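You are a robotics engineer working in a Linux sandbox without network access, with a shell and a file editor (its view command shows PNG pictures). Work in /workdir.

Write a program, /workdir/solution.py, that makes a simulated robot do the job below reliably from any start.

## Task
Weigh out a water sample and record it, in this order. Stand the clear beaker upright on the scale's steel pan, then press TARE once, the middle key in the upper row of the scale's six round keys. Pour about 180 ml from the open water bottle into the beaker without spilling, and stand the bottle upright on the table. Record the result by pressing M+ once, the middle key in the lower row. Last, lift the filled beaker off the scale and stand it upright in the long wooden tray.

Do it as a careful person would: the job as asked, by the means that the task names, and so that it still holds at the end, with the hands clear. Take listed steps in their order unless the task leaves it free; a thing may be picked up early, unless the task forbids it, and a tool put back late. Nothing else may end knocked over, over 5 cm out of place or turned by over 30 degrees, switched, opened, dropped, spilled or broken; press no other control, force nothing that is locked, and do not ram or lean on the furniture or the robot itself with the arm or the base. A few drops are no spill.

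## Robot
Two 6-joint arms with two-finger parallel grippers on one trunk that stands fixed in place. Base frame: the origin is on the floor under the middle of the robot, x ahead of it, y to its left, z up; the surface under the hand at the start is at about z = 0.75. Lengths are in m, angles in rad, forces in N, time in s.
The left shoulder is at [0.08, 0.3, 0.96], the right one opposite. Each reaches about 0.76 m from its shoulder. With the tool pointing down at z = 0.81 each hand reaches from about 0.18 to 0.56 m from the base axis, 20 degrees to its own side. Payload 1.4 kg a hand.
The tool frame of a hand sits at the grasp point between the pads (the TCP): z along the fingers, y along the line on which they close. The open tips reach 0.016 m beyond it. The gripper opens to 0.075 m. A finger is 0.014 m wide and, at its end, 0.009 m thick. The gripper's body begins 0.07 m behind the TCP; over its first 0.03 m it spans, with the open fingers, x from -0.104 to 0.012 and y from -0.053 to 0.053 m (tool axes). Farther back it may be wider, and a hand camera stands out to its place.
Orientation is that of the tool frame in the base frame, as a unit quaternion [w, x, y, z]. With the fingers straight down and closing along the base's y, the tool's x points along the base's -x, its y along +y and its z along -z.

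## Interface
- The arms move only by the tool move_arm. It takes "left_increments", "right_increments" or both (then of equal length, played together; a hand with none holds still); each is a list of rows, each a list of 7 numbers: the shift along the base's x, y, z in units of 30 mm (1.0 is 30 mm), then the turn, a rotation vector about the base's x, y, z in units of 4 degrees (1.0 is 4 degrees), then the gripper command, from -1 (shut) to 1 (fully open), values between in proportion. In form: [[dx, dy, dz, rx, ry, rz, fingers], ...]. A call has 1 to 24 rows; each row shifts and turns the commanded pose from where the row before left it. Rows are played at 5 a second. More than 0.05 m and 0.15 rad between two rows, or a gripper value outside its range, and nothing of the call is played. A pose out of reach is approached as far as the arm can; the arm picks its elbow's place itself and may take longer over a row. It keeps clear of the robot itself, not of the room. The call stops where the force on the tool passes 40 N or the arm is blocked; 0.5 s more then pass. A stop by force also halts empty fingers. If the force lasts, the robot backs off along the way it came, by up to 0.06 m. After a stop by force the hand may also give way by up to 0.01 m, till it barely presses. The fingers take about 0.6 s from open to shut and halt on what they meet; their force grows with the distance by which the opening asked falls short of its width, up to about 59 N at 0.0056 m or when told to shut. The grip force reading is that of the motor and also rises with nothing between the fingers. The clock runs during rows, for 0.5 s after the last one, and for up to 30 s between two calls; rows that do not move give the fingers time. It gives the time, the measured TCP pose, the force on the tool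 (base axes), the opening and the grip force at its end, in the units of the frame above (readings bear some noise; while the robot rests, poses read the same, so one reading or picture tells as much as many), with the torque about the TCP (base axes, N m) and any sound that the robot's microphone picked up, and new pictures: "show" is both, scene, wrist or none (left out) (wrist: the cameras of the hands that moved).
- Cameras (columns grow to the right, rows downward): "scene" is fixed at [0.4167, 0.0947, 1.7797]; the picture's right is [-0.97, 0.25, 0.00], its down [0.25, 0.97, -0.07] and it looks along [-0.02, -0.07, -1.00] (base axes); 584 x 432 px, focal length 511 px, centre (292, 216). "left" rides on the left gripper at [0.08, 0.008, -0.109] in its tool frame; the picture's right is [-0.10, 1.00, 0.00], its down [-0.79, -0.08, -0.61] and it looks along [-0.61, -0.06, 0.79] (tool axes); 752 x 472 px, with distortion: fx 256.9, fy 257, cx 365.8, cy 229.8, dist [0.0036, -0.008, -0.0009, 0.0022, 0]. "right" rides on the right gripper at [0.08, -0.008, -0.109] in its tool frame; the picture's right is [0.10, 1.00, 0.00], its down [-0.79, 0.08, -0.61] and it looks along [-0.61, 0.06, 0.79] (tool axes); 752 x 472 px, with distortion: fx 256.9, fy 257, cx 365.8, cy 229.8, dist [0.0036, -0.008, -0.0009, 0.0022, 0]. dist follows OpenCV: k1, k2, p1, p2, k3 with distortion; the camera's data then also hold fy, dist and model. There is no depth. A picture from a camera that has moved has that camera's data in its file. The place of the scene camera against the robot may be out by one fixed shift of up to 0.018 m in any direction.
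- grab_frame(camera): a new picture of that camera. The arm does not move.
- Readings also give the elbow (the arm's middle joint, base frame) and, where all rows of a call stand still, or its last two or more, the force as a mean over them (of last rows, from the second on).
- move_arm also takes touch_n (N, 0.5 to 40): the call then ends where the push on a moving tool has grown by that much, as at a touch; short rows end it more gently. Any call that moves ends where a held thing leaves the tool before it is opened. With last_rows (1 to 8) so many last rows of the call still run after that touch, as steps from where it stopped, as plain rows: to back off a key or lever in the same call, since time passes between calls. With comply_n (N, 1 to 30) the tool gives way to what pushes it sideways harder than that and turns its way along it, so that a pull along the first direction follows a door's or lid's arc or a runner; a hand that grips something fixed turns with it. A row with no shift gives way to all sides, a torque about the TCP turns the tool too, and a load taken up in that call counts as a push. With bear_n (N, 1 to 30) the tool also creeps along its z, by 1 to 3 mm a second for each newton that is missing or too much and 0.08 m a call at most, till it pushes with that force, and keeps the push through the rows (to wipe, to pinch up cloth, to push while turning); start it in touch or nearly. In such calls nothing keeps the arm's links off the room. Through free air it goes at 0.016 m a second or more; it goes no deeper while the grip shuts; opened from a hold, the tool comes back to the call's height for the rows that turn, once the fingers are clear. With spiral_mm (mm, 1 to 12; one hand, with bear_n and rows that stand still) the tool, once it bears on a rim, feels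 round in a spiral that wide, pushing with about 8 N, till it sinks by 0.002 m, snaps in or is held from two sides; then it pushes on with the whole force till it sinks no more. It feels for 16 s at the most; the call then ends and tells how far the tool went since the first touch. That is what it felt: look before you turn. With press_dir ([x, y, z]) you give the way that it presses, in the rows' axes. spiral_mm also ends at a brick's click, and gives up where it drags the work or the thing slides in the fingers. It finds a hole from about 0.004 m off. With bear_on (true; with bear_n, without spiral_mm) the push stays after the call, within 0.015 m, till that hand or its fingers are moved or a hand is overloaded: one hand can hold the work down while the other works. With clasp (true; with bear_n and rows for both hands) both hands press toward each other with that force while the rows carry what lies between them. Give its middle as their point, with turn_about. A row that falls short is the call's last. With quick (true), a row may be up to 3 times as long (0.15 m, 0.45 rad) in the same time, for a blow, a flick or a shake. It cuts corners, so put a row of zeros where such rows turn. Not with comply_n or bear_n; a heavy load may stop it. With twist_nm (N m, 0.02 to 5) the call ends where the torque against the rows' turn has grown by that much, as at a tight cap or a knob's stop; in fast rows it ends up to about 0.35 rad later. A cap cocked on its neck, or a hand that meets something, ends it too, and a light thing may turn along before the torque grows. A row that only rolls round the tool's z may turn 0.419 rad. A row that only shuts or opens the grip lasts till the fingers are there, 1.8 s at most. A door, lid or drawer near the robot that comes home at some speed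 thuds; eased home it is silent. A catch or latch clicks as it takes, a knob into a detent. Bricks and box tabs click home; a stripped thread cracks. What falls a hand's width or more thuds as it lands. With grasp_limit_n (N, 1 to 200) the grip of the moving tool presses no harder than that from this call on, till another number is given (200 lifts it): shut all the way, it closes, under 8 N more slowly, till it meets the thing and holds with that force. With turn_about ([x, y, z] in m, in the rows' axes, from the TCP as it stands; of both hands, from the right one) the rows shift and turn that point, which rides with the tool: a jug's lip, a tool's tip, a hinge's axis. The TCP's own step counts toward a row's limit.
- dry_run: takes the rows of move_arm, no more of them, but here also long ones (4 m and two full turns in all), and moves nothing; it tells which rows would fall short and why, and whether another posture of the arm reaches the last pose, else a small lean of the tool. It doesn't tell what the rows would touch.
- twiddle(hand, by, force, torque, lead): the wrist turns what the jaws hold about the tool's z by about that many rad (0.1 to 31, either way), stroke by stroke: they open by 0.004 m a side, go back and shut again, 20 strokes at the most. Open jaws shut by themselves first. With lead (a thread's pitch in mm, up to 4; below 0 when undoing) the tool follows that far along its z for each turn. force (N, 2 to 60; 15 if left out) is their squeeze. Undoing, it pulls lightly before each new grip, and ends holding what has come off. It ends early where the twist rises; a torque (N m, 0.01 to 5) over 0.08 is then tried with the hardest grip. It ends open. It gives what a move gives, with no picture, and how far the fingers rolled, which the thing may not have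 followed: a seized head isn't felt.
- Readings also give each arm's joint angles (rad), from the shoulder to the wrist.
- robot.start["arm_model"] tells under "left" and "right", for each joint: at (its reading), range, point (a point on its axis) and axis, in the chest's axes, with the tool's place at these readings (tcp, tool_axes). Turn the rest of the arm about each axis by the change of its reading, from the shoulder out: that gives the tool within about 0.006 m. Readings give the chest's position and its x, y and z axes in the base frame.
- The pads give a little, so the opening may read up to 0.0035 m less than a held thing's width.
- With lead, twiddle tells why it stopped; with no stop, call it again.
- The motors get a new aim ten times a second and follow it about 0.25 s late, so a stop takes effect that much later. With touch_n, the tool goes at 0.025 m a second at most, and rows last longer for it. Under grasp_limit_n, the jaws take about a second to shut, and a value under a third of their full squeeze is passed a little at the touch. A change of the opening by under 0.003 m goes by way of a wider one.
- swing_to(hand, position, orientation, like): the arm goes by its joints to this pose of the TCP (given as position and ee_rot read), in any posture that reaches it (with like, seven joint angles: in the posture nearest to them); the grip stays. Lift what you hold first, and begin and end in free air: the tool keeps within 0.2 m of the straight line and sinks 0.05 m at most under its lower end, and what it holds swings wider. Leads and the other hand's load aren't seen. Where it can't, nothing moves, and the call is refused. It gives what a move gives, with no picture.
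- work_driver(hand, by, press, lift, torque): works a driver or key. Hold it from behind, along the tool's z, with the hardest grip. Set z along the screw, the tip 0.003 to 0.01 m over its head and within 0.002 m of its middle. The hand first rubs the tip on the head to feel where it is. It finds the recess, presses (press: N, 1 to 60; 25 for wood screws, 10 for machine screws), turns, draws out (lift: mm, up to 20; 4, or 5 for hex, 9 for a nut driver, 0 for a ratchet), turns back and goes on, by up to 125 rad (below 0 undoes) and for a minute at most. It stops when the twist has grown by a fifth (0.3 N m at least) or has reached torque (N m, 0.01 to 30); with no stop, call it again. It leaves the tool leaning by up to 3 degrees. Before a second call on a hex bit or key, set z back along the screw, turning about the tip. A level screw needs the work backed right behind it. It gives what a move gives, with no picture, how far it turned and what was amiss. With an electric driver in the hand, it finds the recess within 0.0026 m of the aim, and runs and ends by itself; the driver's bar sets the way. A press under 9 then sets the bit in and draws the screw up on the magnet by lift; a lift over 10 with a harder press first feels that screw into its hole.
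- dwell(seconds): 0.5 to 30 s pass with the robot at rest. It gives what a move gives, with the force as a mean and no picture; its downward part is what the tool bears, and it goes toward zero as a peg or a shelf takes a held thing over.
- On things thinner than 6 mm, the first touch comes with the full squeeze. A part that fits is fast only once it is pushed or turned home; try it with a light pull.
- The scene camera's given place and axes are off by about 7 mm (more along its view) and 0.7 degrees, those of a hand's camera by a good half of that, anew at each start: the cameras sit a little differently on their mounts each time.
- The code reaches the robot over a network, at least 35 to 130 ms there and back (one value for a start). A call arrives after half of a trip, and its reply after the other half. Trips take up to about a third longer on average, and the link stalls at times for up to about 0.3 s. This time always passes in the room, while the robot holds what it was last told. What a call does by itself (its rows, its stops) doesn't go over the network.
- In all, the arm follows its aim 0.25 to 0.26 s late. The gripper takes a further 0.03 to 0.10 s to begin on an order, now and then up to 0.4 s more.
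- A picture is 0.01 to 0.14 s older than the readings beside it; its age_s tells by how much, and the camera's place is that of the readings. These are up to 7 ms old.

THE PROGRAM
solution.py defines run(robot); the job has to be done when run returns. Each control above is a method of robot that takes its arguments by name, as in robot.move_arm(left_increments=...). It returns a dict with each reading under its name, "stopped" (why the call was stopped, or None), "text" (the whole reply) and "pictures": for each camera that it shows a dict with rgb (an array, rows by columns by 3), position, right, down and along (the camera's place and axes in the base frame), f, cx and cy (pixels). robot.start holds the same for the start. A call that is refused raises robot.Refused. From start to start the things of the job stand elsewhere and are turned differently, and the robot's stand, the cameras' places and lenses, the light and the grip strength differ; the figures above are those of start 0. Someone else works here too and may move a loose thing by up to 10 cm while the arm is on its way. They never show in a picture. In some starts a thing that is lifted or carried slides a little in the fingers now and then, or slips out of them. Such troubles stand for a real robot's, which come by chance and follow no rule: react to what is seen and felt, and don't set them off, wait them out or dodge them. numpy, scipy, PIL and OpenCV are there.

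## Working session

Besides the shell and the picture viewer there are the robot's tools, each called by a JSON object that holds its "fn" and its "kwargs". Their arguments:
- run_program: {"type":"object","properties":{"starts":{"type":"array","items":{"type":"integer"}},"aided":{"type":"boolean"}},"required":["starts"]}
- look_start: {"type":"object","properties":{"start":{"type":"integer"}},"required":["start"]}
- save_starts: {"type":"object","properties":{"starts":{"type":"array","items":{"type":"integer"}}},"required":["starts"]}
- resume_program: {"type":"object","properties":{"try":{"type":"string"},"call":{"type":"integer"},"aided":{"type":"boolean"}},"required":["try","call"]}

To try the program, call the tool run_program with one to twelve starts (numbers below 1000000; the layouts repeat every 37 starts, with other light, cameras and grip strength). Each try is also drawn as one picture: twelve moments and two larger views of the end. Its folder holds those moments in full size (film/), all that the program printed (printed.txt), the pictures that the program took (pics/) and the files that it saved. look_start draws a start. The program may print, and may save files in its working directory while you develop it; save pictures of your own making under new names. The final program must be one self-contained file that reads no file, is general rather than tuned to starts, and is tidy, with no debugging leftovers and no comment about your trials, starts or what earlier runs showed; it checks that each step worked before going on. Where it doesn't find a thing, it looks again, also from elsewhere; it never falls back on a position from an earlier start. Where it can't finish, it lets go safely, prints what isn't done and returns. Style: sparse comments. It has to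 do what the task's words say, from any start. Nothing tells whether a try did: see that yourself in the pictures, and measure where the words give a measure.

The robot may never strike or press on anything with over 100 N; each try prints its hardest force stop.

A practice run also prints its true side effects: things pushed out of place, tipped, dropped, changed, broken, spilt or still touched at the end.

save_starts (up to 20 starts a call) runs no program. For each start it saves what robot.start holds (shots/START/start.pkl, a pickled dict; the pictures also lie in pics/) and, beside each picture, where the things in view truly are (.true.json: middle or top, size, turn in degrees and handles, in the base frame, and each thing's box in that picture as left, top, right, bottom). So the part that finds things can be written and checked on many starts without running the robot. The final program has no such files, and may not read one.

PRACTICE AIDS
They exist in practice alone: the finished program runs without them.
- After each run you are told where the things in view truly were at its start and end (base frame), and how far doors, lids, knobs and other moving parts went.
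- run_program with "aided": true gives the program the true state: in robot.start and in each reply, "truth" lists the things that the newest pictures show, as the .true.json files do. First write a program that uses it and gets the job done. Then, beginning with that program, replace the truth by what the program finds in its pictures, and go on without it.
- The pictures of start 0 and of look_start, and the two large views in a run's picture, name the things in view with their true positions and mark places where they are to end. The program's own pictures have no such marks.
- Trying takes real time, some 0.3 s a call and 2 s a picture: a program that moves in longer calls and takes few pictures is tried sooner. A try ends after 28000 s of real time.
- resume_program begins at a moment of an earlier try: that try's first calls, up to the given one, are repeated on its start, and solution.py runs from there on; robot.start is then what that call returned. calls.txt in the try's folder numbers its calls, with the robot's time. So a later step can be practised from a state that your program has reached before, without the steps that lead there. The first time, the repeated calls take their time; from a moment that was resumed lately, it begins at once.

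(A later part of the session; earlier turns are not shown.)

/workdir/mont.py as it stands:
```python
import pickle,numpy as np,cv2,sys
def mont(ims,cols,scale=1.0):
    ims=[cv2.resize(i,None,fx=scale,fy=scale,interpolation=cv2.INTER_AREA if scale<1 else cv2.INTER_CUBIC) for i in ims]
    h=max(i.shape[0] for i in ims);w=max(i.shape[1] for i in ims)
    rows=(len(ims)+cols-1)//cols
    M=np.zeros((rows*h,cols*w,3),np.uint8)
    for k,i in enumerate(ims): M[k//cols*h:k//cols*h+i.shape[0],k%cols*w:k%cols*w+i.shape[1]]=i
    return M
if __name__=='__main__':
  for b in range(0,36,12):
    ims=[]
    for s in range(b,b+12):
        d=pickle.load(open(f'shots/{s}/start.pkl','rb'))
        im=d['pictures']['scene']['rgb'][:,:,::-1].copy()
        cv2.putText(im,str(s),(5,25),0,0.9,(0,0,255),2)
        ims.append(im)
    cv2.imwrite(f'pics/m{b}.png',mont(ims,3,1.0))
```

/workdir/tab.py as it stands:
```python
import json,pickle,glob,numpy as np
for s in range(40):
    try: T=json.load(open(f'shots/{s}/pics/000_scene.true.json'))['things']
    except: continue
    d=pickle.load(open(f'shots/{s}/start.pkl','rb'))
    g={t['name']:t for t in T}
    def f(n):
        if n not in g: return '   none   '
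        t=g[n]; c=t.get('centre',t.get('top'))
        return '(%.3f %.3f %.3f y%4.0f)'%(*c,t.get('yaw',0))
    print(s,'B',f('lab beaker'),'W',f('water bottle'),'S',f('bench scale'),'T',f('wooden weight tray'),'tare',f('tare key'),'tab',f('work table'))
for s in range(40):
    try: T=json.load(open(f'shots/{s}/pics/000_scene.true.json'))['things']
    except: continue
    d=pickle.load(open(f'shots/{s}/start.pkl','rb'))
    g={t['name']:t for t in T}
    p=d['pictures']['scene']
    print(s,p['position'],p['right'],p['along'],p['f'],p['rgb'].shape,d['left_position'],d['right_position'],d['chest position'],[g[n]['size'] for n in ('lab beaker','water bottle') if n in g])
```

```bash
cd /workdir; cat dev/src/20_view.py dev/src/30_panel.py
```

```text
def camera_frame(picture):
    axes = np.array([picture["right"], picture["down"], picture["along"]]).T
    return frame(Rotation.from_matrix(axes).as_matrix(), picture["position"])


def blur(image, sigma):
    return cv2.GaussianBlur(image, (0, 0), sigma, borderType=cv2.BORDER_REPLICATE)


def sample(image, pixels):
    flat = np.nan_to_num(pixels).astype(np.float32).reshape(-1, pixels.shape[-2], 2)
    values = cv2.remap(image, flat, None, cv2.INTER_LINEAR, borderMode=cv2.BORDER_REPLICATE)
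    return values.reshape(pixels.shape[:-1] + image.shape[2:])


def outline(corners, spacing):
    """Evenly spaced points along a run of straight edges."""
    corners = np.asarray(corners, float)
    return np.concatenate([np.linspace(a, b, max(1, round(norm(b - a) / spacing)), endpoint=False)
                           for a, b in zip(corners, corners[1:])] + [corners[-1:]])


class View:
    """A picture of a hand camera; its place follows the arm's calibration."""

    def __init__(self, arm, picture):
        self.arm = arm
        self.rgb = picture["rgb"].astype(np.float32)
        self.q = arm.chain.solve(camera_frame(picture) @ inv(arm.given_mount), arm.q)[0]
        self.gap = arm.gap
        self.focal = np.array([picture["f"], picture.get("fy", picture["f"])])
        self.centre = np.array([picture["cx"], picture["cy"]])
        self.distortion = np.array(picture.get("dist", np.zeros(5)), float)
        keep(self)  #dbg

    @property
    def tool(self):
        return self.arm.chain.pose(self.q + self.arm.offset)

    @property
    def pose(self):
        return self.tool @ self.arm.mount

    def project(self, points, pose=None):
        local = apply(inv(self.pose if pose is None else pose), points)
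        depth = np.maximum(local[..., 2], 1e-3)
        x, y = np.clip(local[..., 0] / depth, -2, 2), np.clip(local[..., 1] / depth, -2, 2)
        k1, k2, p1, p2, k3 = self.distortion
        r = np.minimum(x * x + y * y, 4)
        gain = 1 + r * (k1 + r * (k2 + r * k3))
        bent = [x * gain + 2 * p1 * x * y + p2 * (r + 2 * x * x), y * gain + p1 * (r + 2 * y * y) + 2 * p2 * x * y]
        return np.stack(bent, -1) * self.focal + self.centre

    def ray(self, pixel):
        K = np.array([[self.focal[0], 0, self.centre[0]], [0, self.focal[1], self.centre[1]], [0, 0, 1]])
        x, y = cv2.undistortPoints(np.array([[pixel]], float), K, self.distortion)[0, 0]
        return self.pose[:3, :3] @ [x, y, 1] / norm([x, y, 1])

    def at_height(self, pixel, z):
        eye, ray = self.pose[:3, 3], self.ray(pixel)
        return eye + ray * (z - eye[2]) / ray[2]

    def inside(self, pixels):
        rows, columns = self.rgb.shape[:2]
        return np.all((pixels > 1) & (pixels < [columns - 2, rows - 2]), axis=-1)


FINGER = np.array([[-0.018, 0.0375, 0.002], [-0.006, 0.0375, 0.016], [0.006, 0.0375, 0.016],
                   [0.006, 0.0405, 0.016], [0.006, 0.0445, -0.009], [0.006, 0.050, -0.024]])
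OPEN_TIPS = np.array([[0.006, -0.039, 0.016], [0.006, 0.039, 0.016]])


def find_fingertips(view):
    """Pixels of the open fingertips: they stay dark and in place while the room moves behind them."""
    image = blur(np.sqrt(np.max(view.arm.backdrop, axis=0)), 0.7)
    slope = np.dstack(np.gradient(image)[::-1])
    tips = []
    for side, tip in zip((-1, 1), view.project(OPEN_TIPS, view.arm.given_mount)):
        edge = outline(view.project(FINGER * [1, side, 1], view.arm.given_mount), 1.5)
        outward = np.gradient(edge, axis=0)[:, ::-1] * [side, -side]
        outward /= norm(outward, axis=1)[:, None]
        best = np.zeros(2)
        for reach, step in ((24, 1), (1.5, 0.125)):
            span = np.arange(-reach, reach + step, step)
            shifts = best + np.dstack(np.meshgrid(span, span)).reshape(-1, 2)
            scores = (sample(slope, edge + shifts[:, None]) * outward).sum(-1).mean(-1)
            best = shifts[scores.argmax()]
        if scores.max() < 0.25:
            return None
        tips.append(tip + best)
    return np.array(tips)


# The scale's panel, in mm from the TARE key: u to the right, v up the slope.
SLOPE = rad(38.6)
PANEL_UNIT = np.array([0.001005, 0.00099, 0.001])
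PANEL_BOUNDS = (-162, 36, -50, 30)
PANEL_MIDDLE = np.array([-63, -10, 0]) * PANEL_UNIT
PANEL_HEIGHT = TABLE + 0.071
KEYS = np.array([(-17.9, 0), (0, 0), (17.9, 0), (-22.95, -19.1), (-5.05, -19.1), (12.85, -19.1)])
TARE, MEMORY_PLUS = KEYS[1], KEYS[4]


def on_panel(uv):
    uv = np.asarray(uv, float)
    return np.concatenate([uv, 0 * uv[..., :1]], -1) * PANEL_UNIT


def panel_frame(place, yaw):
    return frame(turn(Z * yaw) @ turn(X * SLOPE), place)


def draw_panel():
    fine = 8
    u0, u1, v0, v1 = PANEL_BOUNDS
    image = np.full(((v1 - v0) * fine, (u1 - u0) * fine, 3), (200, 204, 192), np.uint8)

    def pixels(uv):
        return np.round(((np.array(uv, float) - [u0, v1]) * [fine, -fine] - 0.5) * 16).astype(np.int32)

    def shape(corners, colour):
        cv2.fillPoly(image, [pixels(corners)], colour, cv2.LINE_8, 4)

    def box(left, right, bottom, top, colour):
        shape([(left, bottom), (right, bottom), (right, top), (left, top)], colour)

    box(-74.2, 29.2, -12.8, 26.2, (160, 172, 170))
    shape([(-154.6, -43.8), (29.2, -43.8), (29.2, 16.4), (-19.4, 16.4), (-36.5, -3.5), (-74.8, -3.5),
           (-81.2, -12.8), (-154.6, -12.8)], (42, 47, 50))
    shape([(-15.2, 18.7), (29.2, 18.7), (29.2, 26.2), (-8.8, 26.2)], (42, 47, 50))
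    box(-125.7, -36.1, -4.2, 21.4, (40, 22, 26))
    box(-124, -37.8, -2.5, 19.7, (102, 44, 50))
    box(-91, -42, 3, 17, (160, 62, 72))
    shape([(-151.8, 1), (-148.6, -2.2), (-131.4, -2.2), (-128.2, 1), (-128.2, 17.1), (-131.4, 20.3),
           (-148.6, 20.3), (-151.8, 17.1)], (165, 85, 95))
    box(-145, -135, 1, 18.5, (195, 160, 165))
    box(-56.6, -39.4, -40.7, -10.8, (192, 203, 207))
    box(-54.5, -41.5, -16.5, -12.5, (105, 115, 122))
    box(-121, -79, -9.5, -6, (150, 154, 150))
    for lettering in [(-147, -109, -28.5, -23.5), (-92, -70, -26.5, -21), (-102, -61, -33, -29.5),
                      (-98, -64, -38.5, -35), (-32, 25, -37.3, -34.3), (-74, -42, -9.5, -5.5)]:
        box(*lettering, (95, 101, 101))
    for key in KEYS:
        cv2.circle(image, tuple(pixels(key).tolist()), int(5.4 * fine * 16), (150, 136, 133), -1, cv2.LINE_8, 4)
    return cv2.resize(image, None, fx=1 / fine, fy=1 / fine, interpolation=cv2.INTER_AREA).astype(np.float32)


PANEL = draw_panel()


def panel_grid(step, margin=(0, 0)):
    u0, u1, v0, v1 = PANEL_BOUNDS
    u = np.arange(u0 - margin[0] + step / 2, u1 + margin[0], step)
    v = np.arange(v1 + margin[1] - step / 2, v0 - margin[1], -step)
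    return on_panel(np.dstack(np.meshgrid(u, v)))


def guess_panels(view):
    """Panel frames that would explain the reddest spots of the picture as the display."""
    red, green, blue = np.moveaxis(view.rgb, -1, 0)
    redness = blur(np.maximum(red - green - 2 * np.maximum(green - blue, 0), 0), 4)
    for _ in range(3):
        pixel = cv2.minMaxLoc(redness)[3]
        cv2.circle(redness, pixel, 30, 0, -1)
        if view.ray(pixel)[2] < -0.2:
            for yaw in rad([0, 20, -20]):
                T = panel_frame(view.at_height(pixel, PANEL_HEIGHT + 0.006), yaw)
                yield shifted(T, -T[:3, :3] @ on_panel((-75, 10)))


def search_panel(view, guess, margin, turns):
    """Slide the drawn panel over the picture; gives the match and the panel's frame."""
    def pattern(image):
        image = np.dstack([image[..., 1], image[..., 0] - image[..., 1]])
        return blur(image, 1) - blur(image, 8)

    template = pattern(cv2.resize(PANEL, None, fx=0.5, fy=0.5, interpolation=cv2.INTER_AREA))
    found = []
    for angle in turns:
        R = turn(Z * rad(angle))
        T = guess @ frame(R, PANEL_MIDDLE - R @ PANEL_MIDDLE)
        seen = pattern(sample(view.rgb, view.project(apply(T, panel_grid(2, margin)))))
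        _, match, _, (x, y) = cv2.minMaxLoc(cv2.matchTemplate(seen, template, cv2.TM_CCOEFF_NORMED))
        found.append((match, shifted(T, T[:3, :3] @ on_panel((2 * x - margin[0], margin[1] - 2 * y)))))
    return max(found, key=lambda f: f[0])


def align_panel(view, guess, widths=(4, 2, 1, 1)):
    """Fit the panel's whole pose to the picture; gives it with the share of edges that agree and its information."""
    grid, eye = panel_grid(1), view.pose
    green = np.ascontiguousarray(view.rgb[..., 1])
    prior = np.diag(np.repeat([0.03, 0.08], 3) ** -2.0)
    T = guess
    for width in widths:
        wanted = blur(PANEL[..., 1], width)
        down, right = np.gradient(wanted)
        trust = np.ones_like(wanted)
        for _ in range(8):
            pixels = view.project(apply(T, grid), eye)
            visible = view.inside(pixels).astype(np.float32)
            seen = blur(sample(green, pixels), width)
            weight = visible * trust + 1e-4
            total = blur(weight, 14)
            seen_mean, wanted_mean = blur(weight * seen, 14) / total, blur(weight * wanted, 14) / total
            gain = np.sqrt((blur(weight * (wanted - wanted_mean) ** 2, 14) / total + 50)
                           / (blur(weight * (seen - seen_mean) ** 2, 14) / total + 50))
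            error = (seen - seen_mean) * gain + wanted_mean - wanted
            trust = 1 / (1 + blur(error * error, 2) / 400) ** 2
            rays = grid - apply(inv(T), eye[:3, 3])
            slope = np.dstack([right, -down, (down * rays[..., 1] - right * rays[..., 0]) / rays[..., 2]]) * 1000
            J = np.dstack([slope, np.cross(grid - PANEL_MIDDLE, slope)]).reshape(-1, 6)
            weighted = J.T * (visible * trust).ravel() / (16000 * width)
            information = weighted @ J
            step = -np.linalg.solve(information + prior, weighted @ error.ravel() + prior @ panel_change(guess, T))
            R = turn(step[3:])
            T = T @ frame(R, PANEL_MIDDLE + step[:3] - R @ PANEL_MIDDLE)
            if np.abs(step * np.repeat([1, 0.1], 3)).max() < 3e-5 * width:
                break
    edges = right * right + down * down
    return T, float((visible * trust * edges).sum() / edges.sum()), information


def panel_change(A, B):
    """Shift of the panel's middle and turn from frame A to frame B, in the panel's axes."""
    D = inv(A) @ B
    return np.r_[apply(D, PANEL_MIDDLE) - PANEL_MIDDLE, turn_vector(D[:3, :3])]


class Scale:
    """The scale's place, fitted together with the arms' joint offsets and camera mounts to all sights of its panel."""

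    SPREAD = np.r_[rad([1.0, 1.0, 1.0, 2.5, 2.5, 2.5]), [0.003] * 3, rad([0.4] * 3)]

    def __init__(self, arms):
        self.arms, self.sights, self.panel = arms, [], None
        self.state = np.zeros(28)

    def at(self, offset):
        """A place given from the TARE key in the scale's level axes."""
        return self.state[24:27] + turn(Z * self.state[27]) @ offset

    @property
    def heading(self):
        return np.degrees(self.state[27])

    def see(self, view):
        """Look for the panel in a picture and learn from it; gives the panel's frame there, or None."""
        known = sum(sight[0].arm is view.arm for sight in self.sights)
        margin, turns = ((20, 16), (0,)) if known > 2 else ((70, 50), (-6, 0, 6))
        guesses = [] if self.panel is None else [self.panel]
        guesses += [] if known > 2 else guess_panels(view)
        match, T = max((search_panel(view, guess, margin, turns) for guess in guesses), key=lambda f: f[0], default=(0, None))
        if match < 0.4:
            note('no panel', round(match, 2))  #dbg
            return None
        T, agreement, information = align_panel(view, T)
        if agreement < 0.4:
            note('poor panel', round(match, 2), round(agreement, 2))  #dbg
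            return None
        if self.panel is None:
            self.state[24:] = *T[:3, 3], rad(bearing(T[:3, 0]))
        else:  #dbg
            note('panel', view.arm.hand, round(match, 2), round(agreement, 2), 'off', panel_change(self.panel, T) * np.repeat([1000, 57.3], 3))  #dbg
        noise = 4 * inv(information + np.eye(6)) + np.diag(np.repeat([0.0012, rad(0.25)], 3) ** 2)
        self.sights.append((view, inv(view.pose) @ T, inv(np.linalg.cholesky(noise))))
        self.fit()
        return view.pose @ self.sights[-1][1]

    def adopt(self, state):
        self.panel = panel_frame(state[24:27], state[27])
        for arm, part in zip(self.arms, state[:24].reshape(2, 12)):
            arm.offset, arm.mount = part[:6], arm.given_mount @ frame(turn(part[9:]), part[6:9])

    def errors(self, state):
        self.adopt(state)
        rows = [white @ panel_change(self.panel, view.pose @ local) for view, local, white in self.sights]
        rows += [(arm.tips[0].project(OPEN_TIPS, arm.mount) - arm.tips[1]).ravel() / 0.6 for arm in self.arms if arm.tips]
        return rows + [np.r_[state[:24] / np.tile(self.SPREAD, 2), (state[26] - PANEL_HEIGHT) / 0.003]]

    def fit(self):
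        for _ in range(6):
            rows = self.errors(self.state)
            weight = np.concatenate([np.full(len(row), (1 + row @ row / 16) ** -0.35) for row in rows[:-1]] + [np.ones(25)])
            error = np.concatenate(rows)
            J = np.array([np.concatenate(self.errors(self.state + d)) - error for d in 1e-5 * np.eye(28)]).T / 1e-5
            step = np.linalg.lstsq(J * weight[:, None], -error * weight, rcond=None)[0]
            self.state = self.state + step
            if np.abs(step).max() < 1e-3:
                break
        self.adopt(self.state)
```

```bash
cd /workdir; cat dev/src/40_display.py dev/src/50_things.py
```

```text
DIGIT_CENTRES = (-100.1, -86.7, -73.3, -60.0, -46.6)
SEGMENTS = np.array([[(-1.6, 6.5), (1.6, 6.5)], [(3.8, 4.4), (3.8, 2.2)], [(3.8, -2.2), (3.8, -4.4)],
                     [(-1.6, -6.4), (1.6, -6.4)], [(-3.8, -4.4), (-3.8, -2.2)], [(-3.8, 2.2), (-3.8, 4.4)],
                     [(-1.4, 0), (1.4, 0)], [(0, 3.2), (0, -3.2)]])
GLYPHS = {"0": "abcdef", "1": "bc", "2": "abdeg", "3": "abcdg", "4": "bcfg", "5": "acdfg", "6": "acdefg",
          "7": "abc", "8": "abcdefg", "9": "abcdfg", "-": "g", " ": ""}
GLYPH_SEGMENTS = np.array([[name in lit for name in "abcdefg"] for lit in GLYPHS.values()], float)


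def read_display(view, panel):
    """The grams that the display shows, or None where it cannot be read."""
    spots = SEGMENTS + SEGMENTS[..., 1:] * [0.11, 0] + np.array([(u, 10) for u in DIGIT_CENTRES])[:, None, None]
    span = np.arange(-1.5, 1.6, 0.5)
    shifts = np.dstack(np.meshgrid(span, span)).reshape(-1, 1, 1, 1, 2)
    redness = view.rgb[..., 0] - view.rgb[..., 1]
    levels = sample(redness, view.project(apply(panel, on_panel(spots + shifts)))).mean(-1)
    levels = levels[..., :7] - levels[..., 7:]
    levels = levels[np.maximum(levels, 0).sum((1, 2)).argmax()]
    bright = levels.max(1)
    if np.median(bright) < 12:
        return None
    levels = np.clip(levels / np.maximum(0.85 * bright, 0.6 * np.median(bright))[:, None], 0, 1)
    misfit = ((levels[:, None] - GLYPH_SEGMENTS) ** 2).sum(-1)
    text = "".join(list(GLYPHS)[i] for i in misfit.argmin(1)).strip()
    ranked = np.sort(misfit, 1)
    note('display', repr(text), ranked[:, 0].max().round(2), (ranked[:, 1] - ranked[:, 0]).min().round(2), np.median(bright).round())  #dbg
    if ranked[:, 0].max() > 1 or (ranked[:, 1] - ranked[:, 0]).min() < 0.1 or not text.lstrip("-").isdigit() or len(text) < 4:
        return None
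    return int(text)


BEAKER_RADIUS, BEAKER_HEIGHT = 0.035, 0.095
BOTTLE_HEIGHT, MOUTH_RADIUS, RING_HEIGHT = 0.213, 0.012, 0.196
TRAY_SIZE, TRAY_FLOOR, TRAY_RIM = np.array([0.3, 0.125]), 0.006, 0.016


def around(view, bases, model, axis=Z):
    """Pixels of a round thing's points (towards the camera, sideways, up) for each place of its base."""
    towards = view.pose[:3, 3] - bases
    towards -= np.outer(towards @ axis, axis)
    towards /= norm(towards, axis=1)[:, None]
    axes = np.stack([towards, np.cross(axis, towards), np.broadcast_to(axis, towards.shape)], 1)
    return view.project(bases[:, None] + model @ axes)


def circle(radius, height, angles):
    return np.stack([radius * np.cos(angles), radius * np.sin(angles), np.full(len(angles), height)], -1)


def beaker_lines():
    rings = [circle(radius, height, np.linspace(0, 2 * np.pi, count + 1))
             for radius, height, count in ((0.0345, 0.0945, 32), (0.026, 0.003, 16), (0.0345, 0.001, 16))]
    sides = [np.linspace((0.003, y, 0.01), (0.003, y, 0.09), 11) for y in (-0.0345, 0.0345)]
    return np.concatenate([line[:-1] for line in rings + sides]), np.concatenate([line[1:] for line in rings + sides])


def beaker_match(view, width):
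    """How well the picture's edges run along a beaker's rim, foot and sides."""
    down, right = np.gradient(blur(np.sqrt(view.rgb.mean(-1)), 0.7))
    energy = blur(right * right + down * down, 1.0)
    flow = blur(np.dstack([down * down - right * right, -2 * right * down]), 1.0) / (energy + 0.01)[..., None]
    flow = blur(flow, max(0.5, width))
    starts, ends = beaker_lines()
    model = np.r_[0.55 * starts + 0.45 * ends, 0.45 * starts + 0.55 * ends]

    def match(bases):
        first, second = np.split(around(view, bases, model), 2, axis=1)
        x, y = np.moveaxis(second - first, -1, 0)
        along = np.dstack([x * x - y * y, 2 * x * y]) / (x * x + y * y + 1e-9)[..., None]
        middle = (first + second) / 2
        return ((sample(flow, middle) * along).sum(-1) * view.inside(middle)).mean(-1)

    return match


def band(radius, height, beside):
    """Points on the near half of a coloured band, each paired with a point just off it."""
    on = circle(radius, height, np.arcsin(np.linspace(-0.9, 0.9, 11)))
    ends = circle(radius - 0.002, height, rad([-70, 70, -70, 70]))
    return np.r_[on, ends], np.r_[on + beside * Z, ends + np.outer([-1, 1, -1, 1], 0.005 * Y)]


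def bottle_match(view, width, axis=Z):
    """How well the label's blue borders and the yellow neck ring show where a bottle would have them."""
    red, green, blue = np.moveaxis(blur(view.rgb, max(0.5, width)), -1, 0)
    blueness = np.maximum((blue - red) / (blue + red + 30), 0)
    yellowness = (green - blue) / (green + blue + 30) - np.maximum((red - green) / (red + green + 30), 0)
    parts = [(blueness, band(0.03, 0.059, -0.005)), (blueness, band(0.03, 0.106, -0.005)),
             (yellowness, band(0.0165, RING_HEIGHT, -0.007))]

    def match(bases):
        total = 0
        for image, (on, off) in parts:
            pixels = around(view, bases, np.r_[on, off], axis)
            first, second = np.split(sample(image, pixels), 2, axis=1)
            total += (np.tanh((first - second) / 0.2) * view.inside(pixels[:, :len(on)])).mean(-1) / len(parts)
        return total

    return match


def locate(matcher, views, centre, reach, rise=0.0):
    """The best place for a thing's base within reach of a centre, and its mean match in these views."""
    best, step = np.asarray(centre, float), 0.004 if max(reach) > 0.05 else 0.002
    spans = [np.arange(-r, r + step / 2, step) for r in (*reach, 0 if max(reach) > 0.05 else rise)]
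    while True:
        bases = best + np.stack(np.meshgrid(*spans), -1).reshape(-1, 3)
        score = -0.02 * ((bases[:, 2] - centre[2]) / 0.006) ** 2
        for view in views:
            match = matcher(view, 0.35 * step * view.focal[0] / norm(view.pose[:3, 3] - best))
            score += np.concatenate([match(part) for part in np.array_split(bases, 1 + len(bases) // 4000)]) / len(views)
        best = bases[score.argmax()]
        if step < 0.0007:
            return best, score.max()
        step /= 2
        spans = [np.arange(-4, 5) * step] * 2 + [np.arange(-3, 4) * step if rise else [0]]


def hand_mask(view):
    """1 where the picture shows the room, 0 where the gripper may hide it."""
    mask = np.ones(view.rgb.shape[:2], np.float32)
    for side in (-1, 1):
        finger = [(x, side * (view.gap / 2 + y), z) for x, y, z in
                  ((0.009, -0.003, 0.02), (-0.008, -0.003, 0.02), (0.009, 0.007, 0.02), (0.016, 0.028, -0.07),
                   (0.016, -0.003, -0.07), (-0.104, -0.003, -0.07), (-0.104, 0.028, -0.07))]
        body = [(x, side * y, z) for x in (0.016, -0.104) for y in (0, 0.06) for z in (-0.065, -0.11)]
        for corners in (finger, body):
            cv2.fillConvexPoly(mask, cv2.convexHull(view.project(apply(view.tool, corners)).astype(np.int32)), 0)
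    return mask


def find_tray(views, centre, reach, headings):
    """The long rectangle that is darker wood than the table around it: middle, heading and match."""
    step, half = 0.003, 60
    u, v = np.meshgrid(*[np.arange(-half - round(r / step), half + round(r / step) + 1) * step for r in reach])
    points = np.dstack([u + centre[0], v + centre[1], np.full(u.shape, TABLE + 0.012)])
    layers = []
    for view in views:
        pixels = view.project(points)
        red, green, blue = np.moveaxis(sample(view.rgb, pixels), -1, 0)
        wood = (red > 1.15 * green) & (green > 1.15 * blue)
        seen = view.inside(pixels) * sample(hand_mask(view), pixels)
        layers.append((np.log(green + 10).astype(np.float32), (seen * wood).astype(np.float32)))
    best = (-1, None, None)
    for heading in headings:
        R = turn(Z * rad(heading))[:2, :2]
        total = 0
        for sign, side in ((1, 0), (-1, 0), (1, 1), (-1, 1)):
            normal, along = sign * R[:, side], R[:, 1 - side]
            count = (3, 8)[side]
            spots = normal * TRAY_SIZE[side] / 2 + np.outer(np.linspace(-0.43, 0.43, count), along * TRAY_SIZE[1 - side])
            contrast = 0
            for shade, usable in layers:
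                outer, inner = slide(shade, normal * 0.007 / step), slide(shade, -normal * 0.005 / step)
                contrast += np.tanh((outer - inner) / 0.3) * slide(usable, normal * 0.007 / step) * slide(usable, -normal * 0.005 / step)
            contrast = blur(contrast / len(layers), 1)
            for x, y in np.round(spots / step).astype(int) + half:
                total += contrast[y:y + u.shape[0] - 2 * half, x:x + u.shape[1] - 2 * half] / 22
        _, match, _, (x, y) = cv2.minMaxLoc(total)
        if match > best[0]:
            best = (match, np.array([*points[y + half, x + half, :2], TABLE + TRAY_FLOOR]), heading)
    return best[1], best[2], best[0]


def slide(image, by):
    shift = np.array([[1, 0, -by[0]], [0, 1, -by[1]]])
    return cv2.warpAffine(image, shift, image.shape[::-1], borderMode=cv2.BORDER_REPLICATE)
```

```bash
cd /workdir; cat dev/src/90_job.py; cat dev/fake.py; cat dev/off.py; cat show.py
```

```text
PAN = np.array([-0.062, 0.130, 0.036])
PRESS_POINT = np.array([0.005, 0.001, 0.016])


def first_with_room(arm, plans, margin):
    rooms = []
    for plan in plans:
        rooms.append(min(arm.room(T) for T in plan))
        if rooms[-1] >= margin:
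            return plan
    note('little room', max(rooms))
    return plans[int(np.argmax(rooms))]


class Job:
    def __init__(self, robot):
        _S['job'] = self  #dbg
        self.robot = robot
        self.left, self.right = Arm(robot, "left"), Arm(robot, "right")
        self.scale = Scale((self.left, self.right))
        for arm in self.scale.arms:
            arm.backdrop = [View(arm, robot.start["pictures"][arm.hand]).rgb[..., 1]]

    def look_from(self, arm, place, heading, lift):
        arm.travel(first_with_room(arm, [[aim(place, heading, l)] for l in range(lift, 81, 5)], 0.12)[0])
        return arm.look()

    def calibrate(self, view):
        if view.arm.tips is None and len(view.arm.backdrop) > 1:
            tips = find_fingertips(view)
            view.arm.tips = None if tips is None else (view, tips)
        return self.scale.see(view)

    def survey(self):
        L, R, S = self.left, self.right, self.scale
        tag('survey')
        for arm in (L, R):
            arm.travel(aim(arm.pose[:3, 3] + [-0.01, 0, 0.12], 0, 20))
        self.calibrate(self.look_from(R, (0.45, -0.26, 1.02), 35, 20))
        self.calibrate(self.look_from(R, S.at((-0.09, -0.19, 0.2)), 60, 30))
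        self.calibrate(self.look_from(R, S.at((-0.2, -0.12, 0.21)), 10, 20))
        self.calibrate(self.look_from(R, S.at((-0.06, -0.17, 0.2)), 30, 35))
        self.calibrate(self.look_from(R, (0.42, -0.3, 1.02), 20, 20))
        tag('survey left')
        self.calibrate(self.look_from(L, S.at((-0.22, 0.08, 0.24)), -20, 25))
        self.calibrate(self.look_from(L, S.at((-0.2, -0.09, 0.23)), 10, 30))
        self.calibrate(self.look_from(L, S.at((-0.14, -0.06, 0.22)), -15, 35))
        note('state', np.degrees(S.state[:6]), S.state[6:9] * 1000, np.degrees(S.state[12:18]), S.state[18:21] * 1000, S.state[24:27] * 1000, S.heading)

    def approach(self, arm, grasp, name):
        ahead = level(bearing(grasp[:3, 2]))
        top = 0.2 if name == 'bottle' else 0.14
        place = grasp[:3, 3] - 0.12 * ahead
        tag(name + ' high')
        v = self.look_from(arm, (place[0], place[1], max(0.97, grasp[2, 3] + 0.14)), bearing(ahead), 30)
        if name == 'beaker': self.scale.see(v)
        tag(name + ' near')
        arm.travel(shifted(grasp, -0.085 * ahead + 0.06 * Z))
        arm.look()
        arm.move(shifted(grasp, -0.072 * ahead + 0.008 * Z))
        arm.settle(within=0.004, rounds=2)
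        arm.look()
        self.close_on(arm, grasp, name)

    def close_on(self, arm, grasp, name):
        ahead = level(bearing(grasp[:3, 2]))
        tag(name + ' mid')
        arm.point_at(grasp[:3, 3] + 0.008 * Z, (0, 0, 0.01), ahead, within=0.0015, rounds=2)
        arm.move(shifted(grasp, -0.04 * ahead), 0.05)
        arm.point_at(grasp[:3, 3], (0, 0, 0.01), ahead, within=0.0015, rounds=2)
        arm.look()
        tag(name + ' in')
        arm.move(grasp, 0.04)
        arm.look()
        arm.fingers(-1, 30 if name == 'beaker' else 45)
        arm.look()

    def set_down(self, arm, target):
        arm.move(shifted(target, 0.015 * Z), 0.05)
        arm.settle(within=0.004, rounds=2)
        arm.move(shifted(target, -0.002 * Z), 0.02)
        arm.move(shifted(target, -0.004 * Z), 0.0004, force=-1.0 * Z) if 0 else arm.follow([arm.goal] * 8, force=-1.0 * Z)
        arm.goal, arm.way = arm.q.copy(), np.zeros(6)
        arm.follow([arm.goal] * 3, force=np.zeros(3), trim=np.zeros(6))
        arm.fingers(1)

    def tell(self, arm, name):
        arm.look()
        t = _S['truth'][name]
        note('truth', name, (true_place(name) * 1000).round(), t.get('tilt'), 'in tool', (apply(inv(arm.pose), true_place(name)) * 1000).round(1), {k: v for k, v in t.items() if k not in ('name', 'centre', 'tilt', 'yaw', 'size', 'foot_top_z')})

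    def park_bottle(self):
        L, S = self.left, self.scale
        spot, park = true_place('water bottle'), S.at((-0.207, 0.314, 0))
        spot[2] = park[2] = TABLE + 0.118
        plans = []
        for lift in (80, 75, 70, 65):
            for swing in (15, 30):
                plan = []
                for p in (spot, park):
                    h = bearing(p - L.shoulder) + swing
                    plan += [aim(p + 0.008 * level(h), h, lift), aim(p - 0.065 * level(h) + 0.008 * Z, h, lift)]
                plans.append(plan)
        grasp, _, self.parked, _ = first_with_room(L, plans, 0.12)
        note('bottle plan', [p is grasp for p, *_ in plans].index(True))
        self.approach(L, grasp, 'bottle')
        self.in_hand = inv(grasp) @ frame(turn(Z * rad(bearing(grasp[:3, 2]))), (*spot[:2], TABLE))
        L.point = apply(self.in_hand, (0, 0, 0.08))
        tag('bottle lift')
        L.move(shifted(grasp, 0.03 * Z), 0.03, force=4.3 * Z)
        self.tell(L, 'water bottle')
        L.move(shifted(grasp, 0.145 * Z), 0.08)
        L.move(shifted(self.parked, 0.145 * Z), 0.1)
        self.tell(L, 'water bottle')
        tag('bottle down')
        self.set_down(L, self.parked)
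        self.tell(L, 'water bottle')
        L.move(self.parked, 0.03)
        L.settle(within=0.003, rounds=2)
        self.tell(L, 'water bottle')

    def carry_beaker(self, spot, floor, goal, goal_floor, weight):
        R = self.right
        plans = []
        for lift in (55, 60, 65, 70, 75):
            plan = []
            for p, z in ((spot, floor), (goal, goal_floor)):
                h = bearing(p - R.shoulder)
                plan += [aim((*p[:2] + 0.004 * level(h)[:2], z + 0.073), h, lift), aim((*p[:2], TABLE + 0.107 + 0.073 + 0.035), h, lift)]
            plans.append(plan)
        grasp, up, down, over = first_with_room(R, plans, 0.15)
        self.approach(R, grasp, 'beaker')
        R.point = apply(inv(grasp), (*spot[:2], floor + 0.04))
        tag('beaker lift')
        R.move(shifted(grasp, 0.03 * Z), 0.03, force=weight * Z)
        self.tell(R, 'lab beaker')
        R.move(up, 0.08)
        R.move(over, 0.08)
        self.tell(R, 'lab beaker')
        tag('beaker down')
        self.set_down(R, down)
        self.tell(R, 'lab beaker')
        back = -level(bearing(down[:3, 2]))
        R.move(shifted(R.planned, 0.07 * back + 0.01 * Z), 0.04)
        self.tell(R, 'lab beaker')
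        R.move(shifted(R.planned, 0.04 * back + 0.06 * Z))
        self.tell(R, 'lab beaker')

    def press(self, key, name):
        R, S = self.right, self.scale
        tag('press ' + name)
        place, normal = apply(S.panel, on_panel(key)), S.panel[:3, 2]
        plans = []
        for s in np.linspace(0, 1, 12):
            T = aim(place, S.heading + 75 - 28 * s, 50 + 26 * s, -30)
            plans.append([shifted(T, gap * normal - T[:3, :3] @ PRESS_POINT) for gap in (0, 0.04)])
        touch, ready = first_with_room(R, plans, 0.22)
        R.grip = -1
        R.travel(shifted(ready, 0.03 * normal - 0.03 * ready[:3, 2]))
        R.move(shifted(touch, 0.025 * normal))

        def measure():
            view = R.look()
            T = S.see(view)
            read_display(view, T)
            e = apply(inv(T), apply(view.tool, PRESS_POINT)) - on_panel(key)
            note('tip', (e * 1000).round(1), _S['truth'][name]['now'])
            return apply(view.tool, PRESS_POINT) - T[:3, :3] @ e

        for gap in (0.012, 0.007, 0.004, 0.002):
            place = measure()
            R.move(frame(touch[:3, :3], place + gap * normal - touch[:3, :3] @ PRESS_POINT), 0.02)
            R.settle(point=PRESS_POINT, within=0.003, rounds=1)
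            R.point_at(place, PRESS_POINT, normal)
        place = measure()
        R.point = PRESS_POINT
        R.move(frame(touch[:3, :3], place - touch[:3, :3] @ PRESS_POINT), 0.01)
        measure()
        for force in (0.5, 1, 1.5, 2, 3, 4, 5, 6):
            R.follow([R.goal] * 2, force=-force * normal)
            note('force', force)
            measure()
            if _S['truth'][name]['now'] >= 0.001: break
        R.move(shifted(R.planned, 0.015 * normal), 0.02, force=np.zeros(3))
        measure()
        R.move(shifted(ready, 0.03 * normal - 0.03 * ready[:3, 2]))
        measure()

    def pour(self, beaker):
        L, R, S = self.left, self.right, self.scale
        tag('watch')
        R.grip = 1
        view = self.look_from(R, (*S.at((-0.07, -0.1, 0))[:2], 0.96), 65, 50)
        panel = S.see(view)
        tag('bottle again')
        L.fingers(-1, 45)
        L.move(shifted(self.parked, 0.03 * Z), 0.03, force=4.3 * Z)
        L.move(shifted(self.parked, 0.145 * Z), 0.08)
        heading = 0
        ahead, out = level(heading), level(heading - 90)
        lip = np.array([*beaker[:2], TABLE + 0.107 + BEAKER_HEIGHT + 0.05]) - 0.012 * out

        def pose(tilt):
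            Rb = turn(ahead * rad(tilt)) @ turn(Z * rad(heading))
            p = lip - out * np.interp(tilt, (0, 45), (0.1, 0)) + Z * np.interp(tilt, (0, 45, 65), (0.11, 0.05, 0))
            return frame(Rb, p - Rb @ [0, -MOUTH_RADIUS, BOTTLE_HEIGHT]) @ inv(self.in_hand)

        tag('tilt')
        L.move(pose(0), 0.08)
        self.tell(R, 'water bottle')
        L.trace([pose(45 * s) for s in eased(14)])
        L.settle(within=0.004)
        self.tell(R, 'water bottle')
        tag('pour')
        tilt, grams = 45, 0
        while grams < 172 and tilt < 105:
            step = 3 if tilt < 60 else 1.5 if grams < 120 else 0.5
            L.point = apply(self.in_hand, (0, 0, 0.08 + 0.02 * (tilt / 90) ** 3))
            L.trace([pose(tilt + step * s) for s in (0.5, 1)], force=(4.3 - grams * 0.0098) * Z, rest=0)
            tilt += step
            for k in range(3 if grams > 5 else 1):
                view = R.look()
                g = read_display(view, panel)
                grams = g if g is not None else grams
                note('tilt', tilt, _S['truth']['water bottle'].get('tilt'), 'grams', g)
                if grams > 5 and k < 2: self.robot.dwell(seconds=0.5)
        tag('untilt')
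        L.trace([pose(tilt + (45 - tilt) * s) for s in eased(12)])
        read_display(R.look(), panel)
        L.trace([pose(45 - 45 * s) for s in eased(12)])
        L.move(shifted(self.parked, 0.145 * Z), 0.08)
        self.set_down(L, self.parked)
        self.tell(L, 'water bottle')
        back = -level(bearing(self.parked[:3, 2]))
        L.move(shifted(L.planned, 0.07 * back + 0.01 * Z), 0.04)
        L.move(shifted(L.planned, 0.02 * back + 0.14 * Z))
        read_display(R.look(), panel)

    def do(self):
        self.survey()
        self.park_bottle()
        spot = self.scale.at(PAN + [-0.045, -0.04, 0])
        self.carry_beaker(true_place('lab beaker'), TABLE, spot, spot[2], 1.0)
        self.press(TARE, 'tare key')
        self.pour(true_place('lab beaker'))
        self.press(MEMORY_PLUS, 'memory plus key')
        self.right.grip = 1
        self.right.move(shifted(self.right.planned, 0.1 * Z - 0.04 * self.right.planned[:3, 2]))
        self.carry_beaker(true_place('lab beaker'), spot[2], true_place('wooden weight tray'), TABLE + 0.006, 2.8)


def run(robot):
    Job(robot).do()
# kinematic stand-in for a quick check of the motion plan
import sol,pickle,json,glob,sys,numpy as np
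from sol import *
s=int(sys.argv[1])
class Fake:
    Refused=Exception
    def __init__(f):
        f.start=pickle.load(open(f'../shots/{s}/start.pkl','rb'))
        f.start['truth']=[t for g in glob.glob(f'../shots/{s}/pics/*.true.json') for t in json.load(open(g))['things']]
        f.arm={h:Arm(f,h) for h in ('left','right')};f.T={h:a.pose for h,a in f.arm.items()};f.r=dict(f.start);f.r.pop('truth')
    def move_arm(f,**k):
        for h,a in f.arm.items():
            for r in k.get(h+'_increments',[]):
                r=np.array(r);assert norm(r[:3])*.03<.05 and norm(r[3:6])*rad(4)<.15
                f.T[h]=frame(turn(r[3:6]*rad(4))@f.T[h][:3,:3],f.T[h][:3,3]+r[:3]*.03)
            j=sol._S['job'];b=getattr(j,h);T=b.chain.pose(b.goal);x,y,z,w=Rotation.from_matrix(T[:3,:3]).as_quat()
            f.r.update({h+'_position':T[:3,3],h+'_ee_rot':[w,x,y,z],h+'_joint angles':np.insert(b.goal,2,0),'text':''})
        return dict(f.r)
    def dwell(f,**k): return dict(f.r)
    def grab_frame(f,camera): 
        b=getattr(sol._S['job'],camera);p=dict(f.start['pictures'][camera]);C=b.chain.pose(b.q)@b.given_mount
        p.update(position=C[:3,3],right=C[:3,0],down=C[:3,1],along=C[:3,2]);return dict(pictures={camera:p})
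def see(self,view):
    self.state[24:27]=sol._S['truth']['tare key']['centre'];self.adopt(self.state);return self.panel
Scale.see=see
old=Arm.trace
def tr(self,targets,**k):
    old(self,targets,**k);m=norm(apart(self.planned,targets[-1])[:3]);r=np.minimum(self.goal-self.chain.low,self.chain.high-self.goal)
    if m>.001 or r.min()<.1: print(sol._S['tag'],self.hand,'miss',round(m,3),'room',r.round(2))
Arm.trace=tr
sol.run(Fake())
from sol import *
import sol,pickle,glob,sys,time
sys.path.insert(0,'/workdir')
from mont import mont
sol.note=lambda *a: None
class V(View):
    pose=None;tool=None
    def __init__(s,l,final=False):
        s.l=l;s.rgb=l['rgb'].astype(np.float32);s.pose=l['final_pose'] if final else l['pose'];s.tool=l['tool'];s.focal=l['focal'];s.centre=l['centre'];s.distortion=l['distortion'];s.gap=l['gap']
        s.state=l['final_state'] if final else l['state'];s.n=l['n'];s.tag=l['tag'];s.maps={}
    def true(s,name):
        T=s.l['truth'];return s.state[24:27]+turn(Z*s.state[27])@(np.array(T[name]['centre'])-T['tare key']['centre'])
def views(run,final=False): return {l['n']:V(l,final) for l in pickle.load(open(glob.glob(f'/workdir/runs/{run}*')[0]+'/log.pkl','rb'))}
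def save(ims,cols,sc=1): cv2.imwrite('/workdir/pics/a.png',mont([np.clip(i,0,255).astype(np.uint8)[:,:,::-1] for i in ims],cols,sc))
import pickle,cv2,numpy as np,sys,glob
from mont import mont
run=glob.glob(f'/workdir/runs/{sys.argv[1]}*')[0];sel=sys.argv[2].split(',');cols=int(sys.argv[3]);sc=float(sys.argv[4])
crop=[int(x) for x in sys.argv[5].split(',')] if len(sys.argv)>5 else [0,472,0,752]
L=pickle.load(open(f'{run}/log.pkl','rb'));ims=[]
def hit(l):
    for s in sel:
        if '-' in s and s[0].isdigit():
            a,b=s.split('-')
            if int(a)<=l['n']<=int(b): return True
        elif s==str(l['n']) or s==l['tag']: return True
for l in L:
    if hit(l):
        im=l['rgb'][::-1,::-1,::-1][crop[0]:crop[1],crop[2]:crop[3]]
        im=cv2.resize(im,None,fx=sc,fy=sc,interpolation=cv2.INTER_AREA if sc<1 else cv2.INTER_CUBIC)
        cv2.putText(im,f"{l['n']} {l['tag']}",(3,12),0,.4,(0,0,255),1);ims.append(im)
cv2.imwrite('/workdir/pics/a.png',mont(ims,cols,1))
```

View /workdir/start0/pics/000_scene.png

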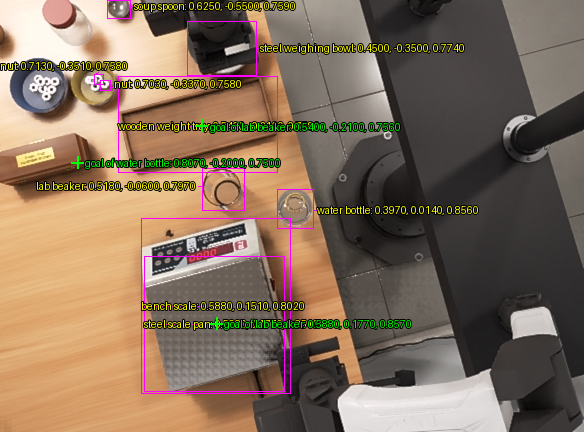

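```bash
cd /workdir; ls runs runs/007*; python tab.py | cut -c1-170 | head -45; python show.py 007 "survey,survey left" 3 0.55
```

```text
runs:
003_start0
004_start33
004_start35
004_start7
005_start35
006_start35
007_start0

runs/007_start0:
calls.txt
film
film.png
log.pkl
out.txt
pics
printed.txt
solution.py
0 B (0.518 -0.060 0.797 y 116) W (0.397 0.014 0.856 y  96) S (0.588 0.151 0.802 y   0) T (0.540 -0.210 0.758 y   0) tare (0.650 0.047 0.821 y   0) tab (0.807 -0.200 0.750
1 B (0.569 -0.062 0.797 y-164) W (0.391 0.090 0.856 y  37) S (0.588 0.151 0.802 y   0) T (0.540 -0.210 0.758 y   0) tare (0.650 0.047 0.821 y   0) tab (0.807 -0.200 0.750
2 B (0.608 -0.073 0.797 y  78) W (0.444 -0.088 0.856 y -70) S (0.638 0.151 0.802 y   0) T (0.590 -0.210 0.758 y   0) tare (0.700 0.047 0.821 y   0) tab (0.857 -0.200 0.75
3 B (0.711 -0.042 0.797 y -99) W (0.421 0.103 0.856 y  91) S (0.588 0.201 0.802 y   0) T (0.540 -0.160 0.758 y   0) tare (0.650 0.097 0.821 y   0) tab    none   
4 B (0.727 -0.072 0.797 y -49) W (0.376 -0.058 0.856 y  10) S (0.588 0.151 0.802 y   0) T (0.458 -0.199 0.758 y  -4) tare (0.650 0.047 0.821 y   0) tab    none   
5 B (0.561 -0.006 0.797 y  -6) W (0.400 -0.018 0.856 y  15) S (0.588 0.201 0.802 y   0) T (0.547 -0.147 0.758 y 178) tare (0.650 0.097 0.821 y   0) tab (0.807 -0.150 0.75
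6 B (0.619 -0.063 0.797 y 152) W (0.388 0.030 0.856 y-172) S (0.588 0.151 0.802 y   0) T (0.540 -0.210 0.758 y   0) tare (0.650 0.047 0.821 y   0) tab (0.807 -0.200 0.750
7 B (0.687 -0.165 0.797 y -97) W (0.476 -0.070 0.856 y -25) S (0.588 0.151 0.802 y   0) T (0.468 -0.202 0.758 y 177) tare (0.650 0.047 0.821 y   0) tab (0.807 -0.200 0.75
8 B (0.525 -0.061 0.797 y  12) W (0.379 0.022 0.856 y -11) S (0.588 0.151 0.802 y   0) T (0.540 -0.210 0.758 y   0) tare (0.650 0.047 0.821 y   0) tab (0.807 -0.200 0.750
9 B (0.515 -0.085 0.797 y-117) W (0.369 0.045 0.856 y  -7) S (0.538 0.151 0.802 y   0) T (0.490 -0.210 0.758 y   0) tare (0.600 0.047 0.821 y   0) tab (0.757 -0.200 0.750
10 B (0.628 -0.062 0.797 y  51) W (0.462 -0.075 0.856 y -91) S (0.638 0.151 0.802 y   0) T (0.620 -0.196 0.758 y 178) tare (0.700 0.047 0.821 y   0) tab (0.857 -0.200 0.7
11 B (0.654 -0.023 0.797 y  77) W (0.404 0.116 0.856 y -80) S (0.588 0.201 0.802 y   0) T (0.540 -0.160 0.758 y   0) tare (0.650 0.097 0.821 y   0) tab (0.807 -0.150 0.75
12 B (0.650 -0.083 0.797 y  42) W (0.392 0.082 0.856 y-128) S (0.588 0.151 0.802 y   0) T (0.540 -0.210 0.758 y   0) tare (0.650 0.047 0.821 y   0) tab (0.807 -0.200 0.75
13 B (0.517 -0.067 0.797 y -93) W (0.375 -0.084 0.856 y -41) S (0.538 0.151 0.802 y   0) T (0.490 -0.210 0.758 y   0) tare (0.600 0.047 0.821 y   0) tab (0.757 -0.200 0.7
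14 B (0.525 -0.008 0.797 y -46) W (0.407 0.104 0.856 y -58) S (0.588 0.201 0.802 y   0) T (0.603 -0.146 0.758 y-179) tare (0.650 0.097 0.821 y   0) tab (0.807 -0.150 0.75
15 B (0.706 -0.011 0.797 y  32) W (0.435 0.111 0.856 y  76) S (0.638 0.201 0.802 y   0) T (0.590 -0.160 0.758 y   0) tare (0.700 0.097 0.821 y   0) tab    none   
16 B (0.516 -0.069 0.797 y -59) W (0.404 0.001 0.856 y  19) S (0.588 0.151 0.802 y   0) T (0.540 -0.210 0.758 y   0) tare (0.650 0.047 0.821 y   0) tab (0.807 -0.200 0.75
17 B (0.594 -0.087 0.797 y   8) W (0.360 -0.069 0.856 y-164) S (0.538 0.151 0.802 y   0) T (0.490 -0.210 0.758 y   0) tare (0.600 0.047 0.821 y   0) tab (0.757 -0.200 0.7
18 B (0.624 -0.090 0.797 y -86) W (0.495 -0.092 0.856 y-150) S (0.588 0.151 0.802 y   0) T (0.540 -0.210 0.758 y   0) tare (0.650 0.047 0.821 y   0) tab (0.807 -0.200 0.7
19 B (0.673 -0.065 0.797 y-165) W (0.456 -0.024 0.856 y -16) S (0.638 0.151 0.802 y   0) T (0.590 -0.210 0.758 y   0) tare (0.700 0.047 0.821 y   0) tab (0.857 -0.200 0.7
20 B (0.612 -0.065 0.797 y  81) W (0.415 -0.007 0.856 y -21) S (0.588 0.151 0.802 y   0) T (0.540 -0.210 0.758 y   0) tare (0.650 0.047 0.821 y   0) tab (0.807 -0.200 0.7
21 B (0.692 -0.072 0.797 y 160) W (0.419 -0.063 0.856 y -74) S (0.588 0.151 0.802 y   0) T (0.540 -0.210 0.758 y   0) tare (0.650 0.047 0.821 y   0) tab (0.807 -0.200 0.7
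22 B (0.680 -0.012 0.797 y  90) W (0.446 -0.010 0.856 y-107) S (0.588 0.201 0.802 y   0) T (0.540 -0.160 0.758 y   0) tare (0.650 0.097 0.821 y   0) tab    none   
23 B (0.726 -0.073 0.797 y -84) W (0.476 -0.081 0.856 y -20) S (0.638 0.151 0.802 y   0) T (0.590 -0.210 0.758 y   0) tare (0.700 0.047 0.821 y   0) tab    none   
24 B (0.530 -0.060 0.797 y 103) W (0.376 0.009 0.856 y   1) S (0.538 0.151 0.802 y   0) T (0.490 -0.210 0.758 y   0) tare (0.600 0.047 0.821 y   0) tab (0.757 -0.200 0.75
25 B (0.607 -0.052 0.797 y  11) W (0.368 0.057 0.856 y  -5) S (0.538 0.151 0.802 y   0) T (0.466 -0.197 0.758 y   1) tare (0.600 0.047 0.821 y   0) tab (0.757 -0.200 0.75
26 B (0.593 -0.070 0.797 y  95) W (0.355 0.072 0.856 y  20) S (0.538 0.151 0.802 y   0) T (0.490 -0.210 0.758 y   0) tare (0.600 0.047 0.821 y   0) tab (0.757 -0.200 0.75
27 B (0.626 -0.078 0.797 y -17) W (0.460 -0.088 0.856 y  16) S (0.638 0.151 0.802 y   0) T (0.590 -0.210 0.758 y   0) tare (0.700 0.047 0.821 y   0) tab (0.857 -0.200 0.7
28 B (0.588 -0.071 0.797 y  56) W (0.426 -0.070 0.856 y-110) S (0.588 0.151 0.802 y   0) T (0.540 -0.210 0.758 y   0) tare (0.650 0.047 0.821 y   0) tab (0.807 -0.200 0.7
29 B (0.592 -0.081 0.797 y -98) W (0.399 0.060 0.856 y-137) S (0.588 0.151 0.802 y   0) T (0.540 -0.210 0.758 y   0) tare (0.650 0.047 0.821 y   0) tab (0.807 -0.200 0.75
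30 B (0.691 -0.076 0.797 y-131) W (0.454 -0.080 0.856 y-114) S (0.638 0.151 0.802 y   0) T (0.590 -0.210 0.758 y   0) tare (0.700 0.047 0.821 y   0) tab    none   
31 B (0.543 -0.037 0.797 y-155) W (0.448 0.090 0.856 y-169) S (0.638 0.201 0.802 y   0) T (0.590 -0.160 0.758 y   0) tare (0.700 0.097 0.821 y   0) tab (0.857 -0.150 0.75
32 B (0.555 -0.069 0.797 y-166) W (0.410 0.050 0.856 y 148) S (0.588 0.151 0.802 y   0) T (0.540 -0.210 0.758 y   0) tare (0.650 0.047 0.821 y   0) tab (0.807 -0.200 0.75
33 B (0.722 -0.052 0.797 y  17) W (0.379 -0.084 0.856 y-168) S (0.588 0.151 0.802 y   0) T (0.599 -0.175 0.758 y -90) tare (0.650 0.047 0.821 y   0) tab (0.807 -0.200 0.7
34 B (0.540 -0.075 0.797 y 175) W (0.383 -0.043 0.856 y  43) S (0.588 0.151 0.802 y   0) T (0.540 -0.210 0.758 y   0) tare (0.650 0.047 0.821 y   0) tab (0.807 -0.200 0.7
35 B (0.747 -0.061 0.797 y-168) W (0.386 -0.048 0.856 y 150) S (0.588 0.151 0.802 y   0) T (0.540 -0.210 0.758 y   0) tare (0.650 0.047 0.821 y   0) tab (0.807 -0.200 0.7
36 B (0.659 -0.058 0.797 y   5) W (0.460 -0.100 0.856 y 175) S (0.538 0.151 0.802 y   0) T (0.490 -0.210 0.758 y   0) tare (0.600 0.047 0.821 y   0) tab (0.757 -0.200 0.7
37 B (0.518 -0.060 0.797 y 116) W (0.397 0.014 0.856 y  96) S (0.588 0.151 0.802 y   0) T (0.540 -0.210 0.758 y   0) tare (0.650 0.047 0.821 y   0) tab (0.807 -0.200 0.75
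38 B (0.569 -0.062 0.797 y-164) W (0.391 0.090 0.856 y  37) S (0.588 0.151 0.802 y   0) T (0.540 -0.210 0.758 y   0) tare (0.650 0.047 0.821 y   0) tab (0.807 -0.200 0.75
39 B (0.608 -0.073 0.797 y  78) W (0.444 -0.088 0.856 y -70) S (0.638 0.151 0.802 y   0) T (0.590 -0.210 0.758 y   0) tare (0.700 0.047 0.821 y   0) tab (0.857 -0.200 0.7
0 [0.4167 0.0947 1.7797] [-0.9693  0.2457  0.    ] [-0.0178 -0.0701 -0.9974] 510.7 (432, 584, 3) [0.3964, 0.3007, 0.8858] [0.3985, -0.2997, 0.8845] [-0.0, -0.0001, 0.9599
1 [0.3455 0.1422 1.7731] [-0.6998 -0.7143  0.    ] [ 0.1241 -0.1216 -0.9848] 485.6 (432, 584, 3) [0.3978, 0.2975, 0.8851] [0.3978, -0.2994, 0.8841] [0.0001, -0.0001, 0.96
2 [0.027  0.0189 1.4632] [ 0.2509 -0.968   0.    ] [ 0.4429  0.1148 -0.8892] 248.3 (432, 584, 3) [0.3936, 0.3, 0.8917] [0.3992, -0.3027, 0.8848] [-0.0001, 0.0002, 0.96] [
3 [0.4053 0.0476 1.7851] [ 0.2033 -0.9791  0.    ] [ 0.0961  0.02   -0.9952] 433.0 (432, 584, 3) [0.3969, 0.3003, 0.8855] [0.3973, -0.2998, 0.8844] [-0.0, -0.0001, 0.9599
4 [ 0.3071 -0.0286  1.7508] [ 0.2426 -0.9701  0.    ] [ 0.1447  0.0362 -0.9888] 420.4 (432, 584, 3) [0.3987, 0.2974, 0.887] [0.3979, -0.3029, 0.8846] [0.0, 0.0003, 0.96] 
```

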